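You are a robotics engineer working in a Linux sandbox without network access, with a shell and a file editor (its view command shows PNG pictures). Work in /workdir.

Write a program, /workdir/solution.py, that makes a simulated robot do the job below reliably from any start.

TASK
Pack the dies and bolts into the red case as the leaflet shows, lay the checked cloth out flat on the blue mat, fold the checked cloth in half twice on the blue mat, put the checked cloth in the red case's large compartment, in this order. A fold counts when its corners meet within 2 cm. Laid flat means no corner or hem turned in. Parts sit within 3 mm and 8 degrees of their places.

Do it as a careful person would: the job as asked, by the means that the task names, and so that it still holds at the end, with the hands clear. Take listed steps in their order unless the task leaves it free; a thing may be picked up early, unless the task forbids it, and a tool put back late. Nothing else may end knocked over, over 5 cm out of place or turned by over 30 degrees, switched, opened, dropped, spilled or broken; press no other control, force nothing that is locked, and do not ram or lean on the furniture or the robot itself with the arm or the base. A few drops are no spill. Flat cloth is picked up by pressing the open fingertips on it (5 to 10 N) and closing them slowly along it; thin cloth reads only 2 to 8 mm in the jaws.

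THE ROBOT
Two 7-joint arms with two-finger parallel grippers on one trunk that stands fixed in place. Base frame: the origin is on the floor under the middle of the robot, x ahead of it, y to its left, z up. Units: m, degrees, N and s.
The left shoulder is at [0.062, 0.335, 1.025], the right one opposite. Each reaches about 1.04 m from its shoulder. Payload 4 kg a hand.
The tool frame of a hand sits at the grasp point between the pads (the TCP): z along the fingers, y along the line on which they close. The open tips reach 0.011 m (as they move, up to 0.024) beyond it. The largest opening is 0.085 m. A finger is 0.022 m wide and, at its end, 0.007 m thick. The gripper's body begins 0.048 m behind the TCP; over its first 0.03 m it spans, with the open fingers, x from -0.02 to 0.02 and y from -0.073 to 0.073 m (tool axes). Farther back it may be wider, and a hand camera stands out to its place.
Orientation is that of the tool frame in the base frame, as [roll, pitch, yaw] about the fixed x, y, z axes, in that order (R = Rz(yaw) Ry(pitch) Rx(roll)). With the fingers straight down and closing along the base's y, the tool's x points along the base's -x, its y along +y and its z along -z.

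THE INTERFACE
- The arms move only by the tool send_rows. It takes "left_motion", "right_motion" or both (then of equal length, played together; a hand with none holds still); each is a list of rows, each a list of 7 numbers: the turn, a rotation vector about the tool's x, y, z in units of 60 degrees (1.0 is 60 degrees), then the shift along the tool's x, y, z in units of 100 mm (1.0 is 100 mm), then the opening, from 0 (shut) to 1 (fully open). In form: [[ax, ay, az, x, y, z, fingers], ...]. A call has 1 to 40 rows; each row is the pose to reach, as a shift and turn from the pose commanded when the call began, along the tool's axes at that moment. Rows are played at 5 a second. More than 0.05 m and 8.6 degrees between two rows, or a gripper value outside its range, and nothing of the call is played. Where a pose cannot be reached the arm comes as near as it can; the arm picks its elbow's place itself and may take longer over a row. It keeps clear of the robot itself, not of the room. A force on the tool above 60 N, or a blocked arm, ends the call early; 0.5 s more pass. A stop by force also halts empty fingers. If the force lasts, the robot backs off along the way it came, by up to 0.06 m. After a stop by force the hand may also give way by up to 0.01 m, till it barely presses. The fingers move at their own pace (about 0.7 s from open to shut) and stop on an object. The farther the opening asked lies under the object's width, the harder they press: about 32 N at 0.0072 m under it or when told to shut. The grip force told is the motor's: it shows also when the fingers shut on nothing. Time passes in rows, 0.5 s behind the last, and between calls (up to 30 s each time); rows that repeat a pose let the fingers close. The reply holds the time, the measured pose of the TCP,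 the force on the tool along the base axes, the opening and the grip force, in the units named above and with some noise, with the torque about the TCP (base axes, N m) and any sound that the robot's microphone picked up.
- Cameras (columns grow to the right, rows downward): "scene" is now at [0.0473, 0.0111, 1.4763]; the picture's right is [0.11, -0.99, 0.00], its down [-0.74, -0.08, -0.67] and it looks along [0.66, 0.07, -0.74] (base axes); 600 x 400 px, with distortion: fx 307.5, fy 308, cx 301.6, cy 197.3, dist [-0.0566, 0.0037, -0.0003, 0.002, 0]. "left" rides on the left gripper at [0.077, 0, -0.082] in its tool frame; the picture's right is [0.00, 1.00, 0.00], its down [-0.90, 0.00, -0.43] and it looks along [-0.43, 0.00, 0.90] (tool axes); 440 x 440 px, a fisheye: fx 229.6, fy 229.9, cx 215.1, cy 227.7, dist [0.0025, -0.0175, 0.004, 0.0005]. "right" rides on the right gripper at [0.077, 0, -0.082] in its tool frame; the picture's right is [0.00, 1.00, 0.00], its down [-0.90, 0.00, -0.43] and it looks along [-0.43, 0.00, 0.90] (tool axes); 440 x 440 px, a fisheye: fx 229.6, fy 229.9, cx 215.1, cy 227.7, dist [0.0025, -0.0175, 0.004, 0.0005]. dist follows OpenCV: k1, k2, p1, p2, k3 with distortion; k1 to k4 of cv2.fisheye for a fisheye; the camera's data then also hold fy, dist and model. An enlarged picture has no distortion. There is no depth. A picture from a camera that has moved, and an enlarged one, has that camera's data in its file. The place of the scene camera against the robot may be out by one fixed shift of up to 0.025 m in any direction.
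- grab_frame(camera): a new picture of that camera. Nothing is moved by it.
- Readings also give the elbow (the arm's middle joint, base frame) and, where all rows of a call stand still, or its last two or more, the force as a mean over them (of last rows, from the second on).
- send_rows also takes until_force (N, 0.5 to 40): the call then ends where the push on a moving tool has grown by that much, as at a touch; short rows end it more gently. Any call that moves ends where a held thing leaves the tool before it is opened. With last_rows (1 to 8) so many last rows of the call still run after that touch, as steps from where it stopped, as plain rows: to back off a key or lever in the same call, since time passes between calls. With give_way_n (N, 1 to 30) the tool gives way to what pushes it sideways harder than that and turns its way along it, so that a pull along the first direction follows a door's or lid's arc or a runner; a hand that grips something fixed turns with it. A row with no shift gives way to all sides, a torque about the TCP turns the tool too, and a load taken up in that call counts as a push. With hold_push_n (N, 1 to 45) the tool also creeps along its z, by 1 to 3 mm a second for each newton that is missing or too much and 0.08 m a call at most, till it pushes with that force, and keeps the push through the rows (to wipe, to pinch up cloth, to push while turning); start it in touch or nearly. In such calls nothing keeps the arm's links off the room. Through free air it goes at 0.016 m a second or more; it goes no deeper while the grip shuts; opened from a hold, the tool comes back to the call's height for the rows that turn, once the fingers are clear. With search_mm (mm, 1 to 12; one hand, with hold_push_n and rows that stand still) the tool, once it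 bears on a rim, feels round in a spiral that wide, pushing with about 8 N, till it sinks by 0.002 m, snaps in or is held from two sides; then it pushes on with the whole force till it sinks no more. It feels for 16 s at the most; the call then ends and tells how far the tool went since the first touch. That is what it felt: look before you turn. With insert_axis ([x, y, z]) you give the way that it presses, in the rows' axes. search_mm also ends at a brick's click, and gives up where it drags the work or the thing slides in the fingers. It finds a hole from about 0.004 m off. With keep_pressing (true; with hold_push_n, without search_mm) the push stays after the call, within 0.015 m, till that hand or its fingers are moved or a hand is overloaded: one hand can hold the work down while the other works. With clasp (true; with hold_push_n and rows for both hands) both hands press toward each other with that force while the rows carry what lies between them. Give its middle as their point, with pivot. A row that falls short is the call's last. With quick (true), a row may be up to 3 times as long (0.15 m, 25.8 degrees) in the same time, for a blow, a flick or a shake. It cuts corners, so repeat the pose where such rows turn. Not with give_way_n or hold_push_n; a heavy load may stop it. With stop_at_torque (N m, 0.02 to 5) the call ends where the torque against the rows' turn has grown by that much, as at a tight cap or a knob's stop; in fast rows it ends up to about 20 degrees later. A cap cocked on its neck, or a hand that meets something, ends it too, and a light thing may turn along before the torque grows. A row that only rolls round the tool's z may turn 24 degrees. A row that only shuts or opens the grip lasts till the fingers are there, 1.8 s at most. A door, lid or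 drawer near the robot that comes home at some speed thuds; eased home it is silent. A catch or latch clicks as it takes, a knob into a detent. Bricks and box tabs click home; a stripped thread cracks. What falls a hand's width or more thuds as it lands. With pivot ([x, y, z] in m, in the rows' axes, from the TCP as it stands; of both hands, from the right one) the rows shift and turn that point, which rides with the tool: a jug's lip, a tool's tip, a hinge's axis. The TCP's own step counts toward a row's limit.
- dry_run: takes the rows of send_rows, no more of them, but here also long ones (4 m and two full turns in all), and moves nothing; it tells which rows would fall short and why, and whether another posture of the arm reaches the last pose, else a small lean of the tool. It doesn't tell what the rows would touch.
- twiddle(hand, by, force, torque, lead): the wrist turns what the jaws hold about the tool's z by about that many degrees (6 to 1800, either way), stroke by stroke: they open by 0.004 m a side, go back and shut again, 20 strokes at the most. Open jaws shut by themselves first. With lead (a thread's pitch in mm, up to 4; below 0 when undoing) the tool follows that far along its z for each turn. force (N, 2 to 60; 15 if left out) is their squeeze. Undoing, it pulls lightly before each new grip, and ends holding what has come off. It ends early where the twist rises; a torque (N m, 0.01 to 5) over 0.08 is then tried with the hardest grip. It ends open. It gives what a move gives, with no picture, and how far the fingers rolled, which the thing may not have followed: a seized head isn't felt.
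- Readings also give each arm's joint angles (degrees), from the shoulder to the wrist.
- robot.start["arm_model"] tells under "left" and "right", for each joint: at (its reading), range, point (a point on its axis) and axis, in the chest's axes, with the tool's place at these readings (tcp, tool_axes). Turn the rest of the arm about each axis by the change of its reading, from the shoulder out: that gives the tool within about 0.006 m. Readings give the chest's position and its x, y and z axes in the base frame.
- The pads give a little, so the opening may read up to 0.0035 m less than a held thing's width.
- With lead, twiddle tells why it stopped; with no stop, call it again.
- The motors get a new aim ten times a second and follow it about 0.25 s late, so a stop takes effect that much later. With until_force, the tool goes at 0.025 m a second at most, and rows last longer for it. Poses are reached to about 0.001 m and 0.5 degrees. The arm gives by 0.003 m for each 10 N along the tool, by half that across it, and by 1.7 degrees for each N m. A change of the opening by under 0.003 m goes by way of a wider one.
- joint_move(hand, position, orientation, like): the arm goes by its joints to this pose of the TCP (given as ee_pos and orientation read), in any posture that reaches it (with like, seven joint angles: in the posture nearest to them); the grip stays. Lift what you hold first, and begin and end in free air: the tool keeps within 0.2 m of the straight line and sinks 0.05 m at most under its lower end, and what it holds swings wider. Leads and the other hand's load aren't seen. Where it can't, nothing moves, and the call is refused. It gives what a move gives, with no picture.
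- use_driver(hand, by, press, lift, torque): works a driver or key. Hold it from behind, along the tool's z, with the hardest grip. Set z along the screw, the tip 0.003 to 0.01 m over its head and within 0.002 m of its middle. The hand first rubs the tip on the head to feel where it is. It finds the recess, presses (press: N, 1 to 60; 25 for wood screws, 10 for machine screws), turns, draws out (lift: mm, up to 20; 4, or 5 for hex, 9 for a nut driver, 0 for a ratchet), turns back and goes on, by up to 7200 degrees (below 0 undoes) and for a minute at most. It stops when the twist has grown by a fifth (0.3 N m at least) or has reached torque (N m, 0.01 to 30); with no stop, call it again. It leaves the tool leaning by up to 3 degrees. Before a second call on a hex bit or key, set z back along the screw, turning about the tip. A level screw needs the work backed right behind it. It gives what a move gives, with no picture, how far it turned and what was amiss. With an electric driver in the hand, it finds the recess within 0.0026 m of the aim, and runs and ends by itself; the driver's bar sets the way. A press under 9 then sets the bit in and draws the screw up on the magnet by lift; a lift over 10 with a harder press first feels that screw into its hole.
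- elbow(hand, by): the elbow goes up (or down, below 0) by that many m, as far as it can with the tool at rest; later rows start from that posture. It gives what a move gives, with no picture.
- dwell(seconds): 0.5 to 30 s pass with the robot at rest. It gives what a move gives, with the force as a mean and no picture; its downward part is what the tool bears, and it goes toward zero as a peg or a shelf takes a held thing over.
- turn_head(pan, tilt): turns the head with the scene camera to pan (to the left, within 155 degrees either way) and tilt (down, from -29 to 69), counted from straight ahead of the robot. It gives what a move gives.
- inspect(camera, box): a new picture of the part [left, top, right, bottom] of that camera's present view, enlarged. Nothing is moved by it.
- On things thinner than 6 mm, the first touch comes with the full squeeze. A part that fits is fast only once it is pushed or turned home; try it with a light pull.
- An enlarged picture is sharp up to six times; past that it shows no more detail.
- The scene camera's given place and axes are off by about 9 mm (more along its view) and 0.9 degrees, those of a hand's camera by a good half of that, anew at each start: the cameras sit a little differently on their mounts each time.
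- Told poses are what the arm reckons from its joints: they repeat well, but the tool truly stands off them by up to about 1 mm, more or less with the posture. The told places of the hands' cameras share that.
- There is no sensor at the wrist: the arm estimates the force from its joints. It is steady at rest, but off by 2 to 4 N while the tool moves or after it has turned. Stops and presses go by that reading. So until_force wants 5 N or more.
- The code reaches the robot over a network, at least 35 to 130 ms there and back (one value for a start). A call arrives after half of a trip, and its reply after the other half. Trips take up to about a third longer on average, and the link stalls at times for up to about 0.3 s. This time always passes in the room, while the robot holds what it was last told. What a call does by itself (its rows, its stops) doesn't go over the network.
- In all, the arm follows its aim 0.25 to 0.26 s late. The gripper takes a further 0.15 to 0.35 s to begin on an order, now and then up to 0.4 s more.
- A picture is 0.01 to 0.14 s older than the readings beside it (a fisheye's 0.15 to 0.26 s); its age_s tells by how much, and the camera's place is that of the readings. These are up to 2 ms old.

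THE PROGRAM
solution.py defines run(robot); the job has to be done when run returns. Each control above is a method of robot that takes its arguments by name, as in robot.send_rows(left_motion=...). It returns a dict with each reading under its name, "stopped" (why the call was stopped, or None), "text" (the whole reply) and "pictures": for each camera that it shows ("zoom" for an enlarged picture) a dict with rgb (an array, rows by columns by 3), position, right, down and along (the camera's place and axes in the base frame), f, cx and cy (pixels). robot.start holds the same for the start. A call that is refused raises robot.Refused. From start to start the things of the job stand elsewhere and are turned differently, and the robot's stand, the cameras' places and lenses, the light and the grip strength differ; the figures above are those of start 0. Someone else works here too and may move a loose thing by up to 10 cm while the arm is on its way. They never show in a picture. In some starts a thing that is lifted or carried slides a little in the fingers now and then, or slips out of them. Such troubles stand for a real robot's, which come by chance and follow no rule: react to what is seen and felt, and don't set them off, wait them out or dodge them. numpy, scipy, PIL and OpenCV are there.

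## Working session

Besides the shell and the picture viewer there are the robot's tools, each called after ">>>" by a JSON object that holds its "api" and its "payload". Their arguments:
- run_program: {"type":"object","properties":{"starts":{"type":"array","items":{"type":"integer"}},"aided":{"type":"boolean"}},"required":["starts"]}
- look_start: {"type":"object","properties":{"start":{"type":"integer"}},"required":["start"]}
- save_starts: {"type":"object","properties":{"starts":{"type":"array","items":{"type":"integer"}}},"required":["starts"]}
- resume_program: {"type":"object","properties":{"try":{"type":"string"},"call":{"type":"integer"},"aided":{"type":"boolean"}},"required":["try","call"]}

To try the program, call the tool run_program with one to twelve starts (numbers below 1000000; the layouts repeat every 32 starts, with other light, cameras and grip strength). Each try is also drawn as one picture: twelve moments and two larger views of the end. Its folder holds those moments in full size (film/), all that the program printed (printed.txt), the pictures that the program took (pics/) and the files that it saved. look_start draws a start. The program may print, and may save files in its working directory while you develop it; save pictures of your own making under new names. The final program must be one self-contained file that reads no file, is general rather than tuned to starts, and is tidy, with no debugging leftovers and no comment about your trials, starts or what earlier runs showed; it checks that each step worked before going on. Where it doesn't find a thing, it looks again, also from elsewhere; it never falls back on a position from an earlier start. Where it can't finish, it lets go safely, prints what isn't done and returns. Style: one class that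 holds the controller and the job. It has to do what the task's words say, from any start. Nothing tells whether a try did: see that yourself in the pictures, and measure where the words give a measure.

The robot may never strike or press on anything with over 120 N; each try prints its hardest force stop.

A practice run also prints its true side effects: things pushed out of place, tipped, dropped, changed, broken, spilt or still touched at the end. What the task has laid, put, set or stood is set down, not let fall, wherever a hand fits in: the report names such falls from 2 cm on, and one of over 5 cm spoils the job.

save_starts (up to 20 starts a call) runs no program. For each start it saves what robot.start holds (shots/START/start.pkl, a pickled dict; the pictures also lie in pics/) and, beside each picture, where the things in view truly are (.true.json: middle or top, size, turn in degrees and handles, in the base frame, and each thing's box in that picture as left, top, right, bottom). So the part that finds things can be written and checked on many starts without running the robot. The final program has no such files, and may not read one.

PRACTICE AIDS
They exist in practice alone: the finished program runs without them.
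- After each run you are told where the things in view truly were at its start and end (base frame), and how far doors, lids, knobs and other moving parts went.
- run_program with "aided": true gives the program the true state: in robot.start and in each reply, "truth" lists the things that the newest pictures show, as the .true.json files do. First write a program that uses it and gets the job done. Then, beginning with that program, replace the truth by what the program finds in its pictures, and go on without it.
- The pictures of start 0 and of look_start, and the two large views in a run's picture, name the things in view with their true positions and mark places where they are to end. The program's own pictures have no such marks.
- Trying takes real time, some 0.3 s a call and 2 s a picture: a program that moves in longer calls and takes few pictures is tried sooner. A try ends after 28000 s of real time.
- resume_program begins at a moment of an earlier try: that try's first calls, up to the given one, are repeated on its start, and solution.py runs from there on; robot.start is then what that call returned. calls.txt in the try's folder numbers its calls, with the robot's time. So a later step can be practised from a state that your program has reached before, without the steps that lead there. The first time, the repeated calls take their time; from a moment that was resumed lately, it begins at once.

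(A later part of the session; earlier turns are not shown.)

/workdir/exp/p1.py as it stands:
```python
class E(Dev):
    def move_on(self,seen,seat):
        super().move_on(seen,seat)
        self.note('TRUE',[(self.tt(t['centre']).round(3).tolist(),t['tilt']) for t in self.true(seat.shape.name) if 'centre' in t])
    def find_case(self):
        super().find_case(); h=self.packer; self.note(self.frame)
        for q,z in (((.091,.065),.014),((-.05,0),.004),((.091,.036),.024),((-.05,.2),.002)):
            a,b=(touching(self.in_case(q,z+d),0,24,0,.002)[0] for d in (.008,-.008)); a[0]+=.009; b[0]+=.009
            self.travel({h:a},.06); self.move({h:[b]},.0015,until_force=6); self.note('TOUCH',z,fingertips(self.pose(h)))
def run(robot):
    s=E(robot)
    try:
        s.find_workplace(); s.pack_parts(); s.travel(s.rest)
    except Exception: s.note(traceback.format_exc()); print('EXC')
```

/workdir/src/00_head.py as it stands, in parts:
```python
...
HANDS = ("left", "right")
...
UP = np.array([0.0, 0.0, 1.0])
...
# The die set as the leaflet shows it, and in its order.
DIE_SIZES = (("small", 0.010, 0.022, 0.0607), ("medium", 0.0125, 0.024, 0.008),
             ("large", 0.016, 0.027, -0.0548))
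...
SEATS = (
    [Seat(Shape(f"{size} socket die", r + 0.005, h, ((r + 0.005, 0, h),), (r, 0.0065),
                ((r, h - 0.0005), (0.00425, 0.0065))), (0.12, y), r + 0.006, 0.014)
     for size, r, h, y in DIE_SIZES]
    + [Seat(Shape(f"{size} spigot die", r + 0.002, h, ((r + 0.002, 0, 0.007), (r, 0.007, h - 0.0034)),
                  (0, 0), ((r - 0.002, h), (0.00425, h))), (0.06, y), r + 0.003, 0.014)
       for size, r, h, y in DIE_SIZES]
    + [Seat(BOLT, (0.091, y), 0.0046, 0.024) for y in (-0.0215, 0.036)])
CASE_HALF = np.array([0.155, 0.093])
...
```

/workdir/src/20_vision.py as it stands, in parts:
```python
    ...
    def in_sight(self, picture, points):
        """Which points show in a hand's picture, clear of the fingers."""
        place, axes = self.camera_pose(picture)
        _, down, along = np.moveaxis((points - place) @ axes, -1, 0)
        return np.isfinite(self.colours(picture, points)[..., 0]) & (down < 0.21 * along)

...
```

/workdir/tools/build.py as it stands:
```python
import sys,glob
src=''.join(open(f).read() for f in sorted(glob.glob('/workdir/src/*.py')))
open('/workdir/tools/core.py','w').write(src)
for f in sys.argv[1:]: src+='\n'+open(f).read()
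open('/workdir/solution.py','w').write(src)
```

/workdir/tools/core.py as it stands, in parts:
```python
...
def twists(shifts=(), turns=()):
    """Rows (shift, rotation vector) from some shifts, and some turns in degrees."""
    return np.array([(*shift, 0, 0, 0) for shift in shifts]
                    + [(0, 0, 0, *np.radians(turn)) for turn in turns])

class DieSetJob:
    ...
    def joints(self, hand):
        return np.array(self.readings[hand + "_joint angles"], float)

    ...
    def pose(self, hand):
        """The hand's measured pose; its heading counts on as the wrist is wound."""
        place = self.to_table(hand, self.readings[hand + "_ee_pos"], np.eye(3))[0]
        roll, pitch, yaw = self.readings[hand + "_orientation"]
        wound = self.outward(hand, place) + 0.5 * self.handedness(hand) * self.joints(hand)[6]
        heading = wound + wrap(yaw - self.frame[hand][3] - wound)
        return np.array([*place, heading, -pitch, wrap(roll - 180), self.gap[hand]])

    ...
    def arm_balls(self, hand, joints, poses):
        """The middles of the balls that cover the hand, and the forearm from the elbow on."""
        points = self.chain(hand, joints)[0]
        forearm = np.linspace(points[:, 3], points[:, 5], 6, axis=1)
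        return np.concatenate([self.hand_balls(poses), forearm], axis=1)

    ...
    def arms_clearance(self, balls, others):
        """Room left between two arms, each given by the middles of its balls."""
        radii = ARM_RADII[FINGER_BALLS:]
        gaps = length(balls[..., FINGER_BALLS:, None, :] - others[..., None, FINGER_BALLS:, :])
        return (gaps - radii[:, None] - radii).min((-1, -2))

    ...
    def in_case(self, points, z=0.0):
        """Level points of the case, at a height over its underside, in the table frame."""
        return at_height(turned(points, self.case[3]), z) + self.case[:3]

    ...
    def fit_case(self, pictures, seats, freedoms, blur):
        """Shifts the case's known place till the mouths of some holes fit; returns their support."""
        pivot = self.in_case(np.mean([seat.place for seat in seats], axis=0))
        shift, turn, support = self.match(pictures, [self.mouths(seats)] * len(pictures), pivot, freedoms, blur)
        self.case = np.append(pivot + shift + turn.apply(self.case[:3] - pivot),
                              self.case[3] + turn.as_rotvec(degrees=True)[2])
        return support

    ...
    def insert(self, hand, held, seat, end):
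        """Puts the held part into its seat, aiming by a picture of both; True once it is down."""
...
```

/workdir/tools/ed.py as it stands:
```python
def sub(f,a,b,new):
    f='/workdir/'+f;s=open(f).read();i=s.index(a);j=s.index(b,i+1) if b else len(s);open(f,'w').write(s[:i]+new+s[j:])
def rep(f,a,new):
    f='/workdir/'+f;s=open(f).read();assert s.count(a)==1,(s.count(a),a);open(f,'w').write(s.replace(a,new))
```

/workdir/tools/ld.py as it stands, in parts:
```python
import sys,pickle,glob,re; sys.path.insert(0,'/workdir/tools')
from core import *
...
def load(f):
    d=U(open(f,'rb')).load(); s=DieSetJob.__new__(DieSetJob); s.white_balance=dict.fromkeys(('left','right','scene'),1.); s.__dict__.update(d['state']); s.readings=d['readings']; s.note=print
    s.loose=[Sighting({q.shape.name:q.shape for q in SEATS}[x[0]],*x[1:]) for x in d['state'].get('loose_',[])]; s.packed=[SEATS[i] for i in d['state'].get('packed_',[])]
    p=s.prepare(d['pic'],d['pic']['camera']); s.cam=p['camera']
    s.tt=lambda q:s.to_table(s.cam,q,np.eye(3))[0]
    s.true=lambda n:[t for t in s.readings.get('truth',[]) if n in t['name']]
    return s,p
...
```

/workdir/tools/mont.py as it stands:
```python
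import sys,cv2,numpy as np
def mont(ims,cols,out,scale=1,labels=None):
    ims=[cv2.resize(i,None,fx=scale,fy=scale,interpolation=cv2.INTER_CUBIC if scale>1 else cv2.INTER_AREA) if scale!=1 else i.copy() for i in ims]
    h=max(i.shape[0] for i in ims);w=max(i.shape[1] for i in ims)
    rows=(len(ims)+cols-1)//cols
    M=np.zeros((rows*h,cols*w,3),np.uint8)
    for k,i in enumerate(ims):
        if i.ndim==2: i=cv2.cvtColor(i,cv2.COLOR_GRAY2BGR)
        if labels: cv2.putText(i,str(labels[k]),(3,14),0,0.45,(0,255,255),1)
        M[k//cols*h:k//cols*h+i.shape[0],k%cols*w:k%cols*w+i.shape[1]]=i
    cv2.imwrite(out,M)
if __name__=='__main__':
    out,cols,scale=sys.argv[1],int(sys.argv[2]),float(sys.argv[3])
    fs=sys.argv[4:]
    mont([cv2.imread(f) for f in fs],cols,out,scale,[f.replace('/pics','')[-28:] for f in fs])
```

View /workdir/view/a.png

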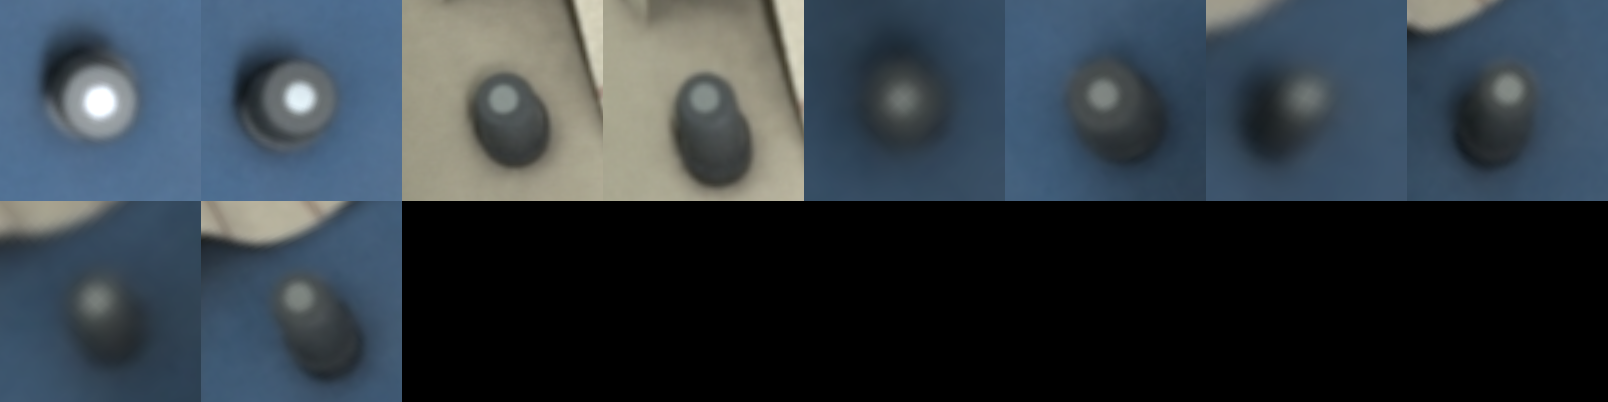

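```bash
cd /workdir && python3 - <<'E'
import sys; sys.path.insert(0,'/workdir/tools')
from ed import *
rep('src/00_head.py','0.022, 0.0607), ("medium", 0.0125, 0.024, 0.008)','0.022, 0.0627), ("medium", 0.0125, 0.024, 0.0107)')
rep('src/00_head.py','-0.0548','-0.0515')
rep('src/00_head.py','(0.12, y)','(0.1195, y)')
rep('src/00_head.py','(0.06, y)','(0.0608, y)')
rep('src/00_head.py','(0.091, y), 0.0046, 0.024) for y in (-0.0215, 0.036)','(0.0905, y), 0.0046, 0.023) for y in (-0.019, 0.038)')
E
python3 tools/build.py; cd tools; cat > t8.py <<'E'
from ld import *
for r,ix in (('029_start3',(19,21,45,58)),('029_start0',(20,22,47,76))):
  for i in ix:
    s,p=load(f'/workdir/runs/{r}/p{i:03d}.pkl'); s.case=np.array([-.004,-.305,0,0]); S=[q for q in SEATS if q not in s.packed and s.in_sight(p,s.in_case(q.place,.01))]
    for k in (3,1.2,1.2): sup=s.fit_case([p],S,twists(np.eye(3)*.001*k,[UP*.3*k]),k)
    c=s.case.copy(); o=[]
    for q in SEATS:
        s.case=c.copy()
        if q in S: s.fit_case([p],[q],twists(np.eye(3)[:2]*.002),1.2); o.append('%4.1f,%4.1f'%tuple(1000*(s.case-c)[:2]))
        else: o.append(' '*9)
    print(i,'|'.join(o),c.round(4),round(sup,2))
s,p=load('/workdir/runs/029_start0/p054.pkl')
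B=[s.arm_balls(h,s.joints(h)[None],s.pose(h)[None]) for h in HANDS]; print(s.arms_clearance(*B))
E
python3 t8.py
```

```text
19  0.2, 0.4| 0.3,-0.0| 0.2,-0.6|-0.6, 0.5|-0.6,-0.2|-0.6,-0.5| 0.1, 0.3| 0.1,-0.0 [-0.0042 -0.3063 -0.0042  0.0113] 0.68
21  0.1, 0.2| 0.2,-0.1| 0.2,-0.4|-0.6, 0.4|-0.6,-0.2|-0.5,-0.5| 0.2, 0.2| 0.2,-0.2 [-0.0035 -0.3063 -0.0043  0.0291] 0.7
45  0.4, 0.5| 0.3, 0.0|         |         |-0.6,-0.1|         |-0.0,-0.0| 0.1,-0.1 [-0.0042 -0.3061 -0.0028  0.0207] 0.61
58          | 0.2, 0.1| 0.3,-0.5|         |         |-0.7,-0.5| 0.0, 0.3|-2.0, 0.8 [-0.0039 -0.3053 -0.0026 -0.0114] 0.43
20  0.2, 0.1| 0.2,-0.2| 0.2,-0.4|-0.4, 0.2|-0.3,-0.2|-0.5,-0.3| 0.1, 0.3| 0.1,-0.2 [-0.0032 -0.3056 -0.0037  0.0196] 0.71
22  0.1, 0.1| 0.1,-0.2| 0.1,-0.3|-0.3, 0.3|-0.3,-0.1|-0.4,-0.2| 0.2, 0.4| 0.2,-0.2 [-0.0019 -0.3065 -0.0041 -0.0314] 0.73
47  0.4, 0.5| 0.1,-0.1|         |         |         |         |         |-0.3, 0.2 [-0.0018 -0.306  -0.0032  0.101 ] 0.64
76          | 0.0, 0.1| 0.3,-0.3|         |         |-0.6,-0.6|-0.0, 0.3| 0.1,-0.8 [-0.0015 -0.3036 -0.0026  0.176 ] 0.49
[-0.0045]
```

```bash
cd /workdir && wc -l src/*.py exp/dev.py exp/p1.py && cat src/00_head.py src/05_helpers.py src/07_shapes.py
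```

```text
   93 src/00_head.py
  134 src/05_helpers.py
   49 src/07_shapes.py
  268 src/10_arm.py
  243 src/20_vision.py
  188 src/30_see.py
  230 src/35_pack.py
  472 src/40_cloth.py
   48 exp/dev.py
   14 exp/p1.py
 1739 total
"""Packs the die set into the red case, then spreads, folds and stows the checked cloth.

Places are given in the table frame: its origin lies on the table top under the middle of
the blue mat, x points away from the robot, y to the left and z up.  A hand's pose is the
vector (x, y, z, heading, pitch, roll, gap): the camera's side of the hand faces the
heading, the fingers lean toward it by the pitch, and the gap is the opening asked for.
"""

import contextlib
import itertools
import re
from collections import namedtuple

import cv2
import numpy as np
from scipy import ndimage
from scipy.optimize import least_squares
from scipy.spatial.transform import Rotation

HANDS = ("left", "right")
X, Y, Z, HEADING, PITCH, ROLL, GAP = range(7)
UP = np.array([0.0, 0.0, 1.0])
OPEN = 0.085
FINGER_WIDTH = 0.022
PAD = (0.007, 0.0375)
USUAL_TABLE_HEIGHT = 0.74
MAT_HALF = np.array([0.183, 0.178])
MAT_TOP = 0.002
MAT_COLOUR = np.array([73, 101, 130])

# Balls that cover a hand, in its tool frame: x, y, y per unit of gap, z, z per unit of the
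# fingertips' reach, radius.  The first FINGER_BALLS of them are the fingers' ends.
HAND_BALLS = np.array(
    [(x, side * 0.004, side * 0.5, z, 1, 0.005) for side in (-1, 1)
     for x in (-0.007, 0, 0.007) for z in (-0.004, -0.013)]
    + [(x, side * 0.007, side * 0.5, z, 1, 0.008) for side in (-1, 1)
       for x in (-0.005, 0.005) for z in (-0.024, -0.035)]
    + [ball for side in (-1, 1) for ball in (
        (0, side * 0.014, side * 0.5, -0.050, 1, 0.016),
        (0, side * 0.030, side * 0.35, -0.056, 0.5, 0.020),
        (0, side * 0.042, side * 0.15, -0.072, 0, 0.020),
        (0.055, side * 0.028, 0, -0.155, 0, 0.026))]
    + [(0, 0, 0, -0.075, 0, 0.032), (0, 0, 0, -0.11, 0, 0.043), (0, 0, 0, -0.16, 0, 0.047),
       (0, 0, 0, -0.21, 0, 0.047), (0, 0, 0, -0.26, 0, 0.05), (0.079, 0, 0, -0.093, 0, 0.028)])
FINGER_BALLS = 20
ARM_RADII = np.concatenate([HAND_BALLS[:, -1], np.full(6, 0.06)])

# A turned part as it stands: its drums (radius, from height, to height), its bore (radius,
# height of the floor) and further circles that show on it (radius, height).
Shape = namedtuple("Shape", "name radius height drums bore rims")
# A part as seen: the middle of its lower end, its axis, and how well the pictures bore it out.
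Sighting = namedtuple("Sighting", "shape base axis support")
# A part's place, from the case's middle, with the radius and the height of the hole's mouth.
Seat = namedtuple("Seat", "shape place radius height")

# The die set as the leaflet shows it, and in its order.
DIE_SIZES = (("small", 0.010, 0.022, 0.0627), ("medium", 0.0125, 0.024, 0.0107),
             ("large", 0.016, 0.027, -0.0515))
BOLT = Shape("bolt", 0.0065, 0.043, ((0.004, 0, 0.035), (0.0065, 0.035, 0.043)), (0, 0),
             ((0.0034, 0.043),))
SEATS = (
    [Seat(Shape(f"{size} socket die", r + 0.005, h, ((r + 0.005, 0, h),), (r, 0.0065),
                ((r, h - 0.0005), (0.00425, 0.0065))), (0.1195, y), r + 0.006, 0.014)
     for size, r, h, y in DIE_SIZES]
    + [Seat(Shape(f"{size} spigot die", r + 0.002, h, ((r + 0.002, 0, 0.007), (r, 0.007, h - 0.0034)),
                  (0, 0), ((r - 0.002, h), (0.00425, h))), (0.0608, y), r + 0.003, 0.014)
       for size, r, h, y in DIE_SIZES]
    + [Seat(BOLT, (0.0905, y), 0.0046, 0.023) for y in (-0.019, 0.038)])
CASE_HALF = np.array([0.155, 0.093])
CASE_HEIGHT = 0.024
CASE_FLOOR = 0.004
BUSH_RADIUS = 0.0075
DIVIDER = 0.026
COMPARTMENT = np.array([-0.063, 0.0])
# Where the hands look for loose things: on the mat, and on the table's free side.
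SEARCH_SPOTS = np.array([(-0.05, 0.3), (-0.05, 0.09), (0.07, 0.27), (-0.04, -0.1), (0.07, 0.0)])

CLOTH_SIDE = 0.265
CLOTH_PLACE = np.array([-0.015, 0.0])
FOLDED_PLACE = np.array([-0.068, 0.0])
PINCH_GAP = 0.03
SCOOP_GAP = 0.052
# Fingers on cloth always lean a little: their edges take it along, where flat ends would slide.
LEANS = (-24, -18, -12, *range(12, 66, 6))
MAP_STEP = 0.001
MAP_HALF = MAT_HALF - 0.004

# A tip of the cloth's outline: where it is, the heading into the cloth, the angle between
# its sides, and whether it is one of the cloth's own corners.
Tip = namedtuple("Tip", "point inward angle corner")
# The cloth as seen on the mat: maps of how deep a spot lies within it and of its red
# lines, its outline (anticlockwise), its area and its tips.
Cloth = namedtuple("Cloth", "depth lines outline area tips")

def direction(degrees):
    """Level unit vectors (x, y) for headings."""
    angle = np.radians(degrees)
    return np.stack([np.cos(angle), np.sin(angle)], axis=-1)


def bearing(vector):
    """Headings of level vectors."""
    vector = np.asarray(vector)
    return np.degrees(np.arctan2(vector[..., 1], vector[..., 0]))


def wrap(degrees, period=360.0):
    """Angles brought within half a period of zero."""
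    return (degrees + period / 2) % period - period / 2


def length(vector):
    return np.linalg.norm(vector, axis=-1)


def unit(vector):
    return vector / np.maximum(length(vector), 1e-12)[..., None]


def turned(points, degrees):
    """Level points turned about the origin."""
    cos, sin = direction(degrees)
    return np.asarray(points) @ np.array([[cos, sin], [-sin, cos]])


def at_height(points, z):
    """Level points given a height."""
    points = np.asarray(points, float)
    return np.stack(np.broadcast_arrays(points[..., 0], points[..., 1], z), axis=-1)


def combinations(*values):
    """Every combination of the given values, one to a row."""
    return np.array(list(itertools.product(*values)), float)


def tool_axes(pose):
    """The tool's axes (columns) of a pose, or of rows of poses."""
    angles = np.stack([180 + pose[..., ROLL], -pose[..., PITCH], pose[..., HEADING]], axis=-1)
    return Rotation.from_euler("xyz", angles, degrees=True).as_matrix()


def poses_from(places, rotations, gap):
    """Rows of poses from TCP places and the tool's rotations."""
    roll, pitch, heading = rotations.as_euler("xyz", degrees=True).T
    return np.column_stack([places, heading, -pitch, wrap(roll - 180), np.full(len(places), gap)])


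def changed(pose, by=(0, 0, 0), z=None, gap=None):
    """A copy of a pose (or rows of poses): shifted, at another height or with another gap."""
    pose = np.array(pose, float)
    pose[..., :3] += by
    if z is not None:
        pose[..., Z] = z
    if gap is not None:
        pose[..., GAP] = gap
    return pose


def tip_reach(gap):
    """How far the fingertips stand beyond the TCP: they swing on links as they open."""
    return np.sqrt(0.0572 ** 2 - (gap / 2 - 0.006) ** 2) - 0.0332


def tips_middle(pose):
    return pose[:3] + tool_axes(pose)[:, 2] * tip_reach(pose[GAP])


def sample(image, pixels):
    """Image values at fractional pixels (column, row); NaN outside the image."""
    flat = np.nan_to_num(pixels.reshape(-1, 2), nan=-9).astype(np.float32)
    rows = np.pad(flat, ((0, -len(flat) % 1024), (0, 0))).reshape(-1, 1024, 2)
    values = cv2.remap(image, rows, None, cv2.INTER_LINEAR, borderValue=(np.nan,) * 4)
    depth = image.shape[2:]
    return values.reshape(-1, *depth)[:len(flat)].reshape(pixels.shape[:-1] + depth)


def blueness(rgb):
    return (rgb[..., 2] - rgb[..., 0]) / (rgb[..., 2] + rgb[..., 0] + 12)


def redness(rgb):
    return (rgb[..., 0] - rgb[..., 1]) / (rgb[..., 0] + rgb[..., 1] + 12)


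def is_mat(rgb):
    return (blueness(rgb) > 0.16) & (rgb[..., 2] > 1.1 * rgb[..., 1])


def is_steel(rgb):
    return np.abs(blueness(rgb) - 0.05) < 0.09


def disc(radius):
    return cv2.getStructuringElement(cv2.MORPH_ELLIPSE, (2 * radius + 1, 2 * radius + 1))


def largest_patch(mask):
    """The largest connected part of a mask."""
    labels, count = ndimage.label(mask)
    return labels == 1 + np.argmax(np.bincount(labels.ravel())[1:]) if count else mask > 0


def level_grid(centre, half, step):
    """Level points that cover a rectangle: x grows along the rows' index, y along the columns'."""
    spans = [np.arange(-h, h + step / 2, step) for h in np.broadcast_to(half, 2)]
    return np.stack(np.meshgrid(*spans, indexing="ij"), axis=-1) + np.asarray(centre)[:2]


def on_map(image, points):
    """The values of a map of the mat at level points; zero off the mat."""
    return np.nan_to_num(sample(image, ((points + MAP_HALF) / MAP_STEP)[..., ::-1]))


def touching(points, headings, pitches, rolls, gap):
    """Rows of poses with the fingertips' middle over the points, their lowest edge at that height."""
    poses = np.column_stack(np.broadcast_arrays(0, 0, 0, headings, pitches, rolls, gap)).astype(float)
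    axes = tool_axes(poses)
    poses[:, :3] = points - axes[:, :, 2] * tip_reach(gap)
    poses[:, Z] += np.abs(axes[:, 2, :2]) @ (0.01, gap / 2 + 0.007)
    return poses


def fingertips(pose):
    """The point under the fingertips' middle, at the height of their lowest edge."""
    return pose[:3] - touching(np.zeros(3), *pose[HEADING:])[0, :3]



def contour_of(shape, base, axis, eye):
    """Points on a turned shape's edges that show from a camera's place, and the edges' directions."""
    aside = unit(np.cross(axis, eye - base))
    plane = np.array([aside, np.cross(axis, aside)])
    points, tangents, rims = [], [], list(shape.rims)
    for radius, low, high in shape.drums:
        rims += [(radius, low), (radius, high)]
        heights, sides = combinations(np.arange(low + 0.001, high, 0.002), (-1, 1)).T
        points.append(np.outer(heights, axis) + np.outer(sides * radius, aside))
        tangents.append(np.tile(axis * 0.002, (len(heights), 1)))
    for radius, height in rims:
        angles = np.arange(0, 360, np.degrees(0.002 / radius))
        points.append(height * axis + radius * direction(angles) @ plane)
        tangents.append(0.002 * direction(angles + 90) @ plane)
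    points, tangents = np.vstack(points), np.vstack(tangents)
    rays = points + np.arange(0.002, 0.045, 0.003)[:, None, None] * unit(eye - base - points)
    heights, radii = rays @ axis, length(rays @ plane.T)
    solid = np.any([(radii < radius - 1e-4) & (low < heights) & (heights < high)
                    for radius, low, high in shape.drums], axis=0)
    shows = ~(solid & ((radii > shape.bore[0]) | (heights < shape.bore[1]))).any(0)
    return base + points[shows], tangents[shows]


def edge_map(rgb, blur):
    """For each pixel how clearly an edge runs through it, as a vector at twice the edge's angle."""
    shade = np.dstack([np.log(rgb + 25), 5 * blueness(rgb).clip(-0.07, 0.15)]).astype(np.float32)
    shade = cv2.GaussianBlur(shade, (0, 0), blur)
    down, right = np.gradient(shade, axis=(0, 1))
    steep = np.sqrt((down ** 2 + right ** 2).sum(-1)) + 1e-6
    scale = steep * (cv2.dilate(steep, disc(round(1.5 * blur))) + 0.04 / blur)
    return np.dstack([(down ** 2 - right ** 2).sum(-1), -2 * (down * right).sum(-1)]) / scale[..., None]


def along_lines(*lines):
    """Points every 2 mm along some lines, each given by its corners, and the lines' directions."""
    points, tangents = [], []
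    for first, last in (pair for corners in lines for pair in itertools.pairwise(np.array(corners))):
        count = round(length(last - first) / 0.002)
        points.append(np.linspace(first, last, 2 * count + 1)[1::2])
        tangents.append(np.tile((last - first) / count, (count, 1)))
    return np.vstack(points), np.vstack(tangents)


def twists(shifts=(), turns=()):
    """Rows (shift, rotation vector) from some shifts, and some turns in degrees."""
    return np.array([(*shift, 0, 0, 0) for shift in shifts]
                    + [(0, 0, 0, *np.radians(turn)) for turn in turns])
```

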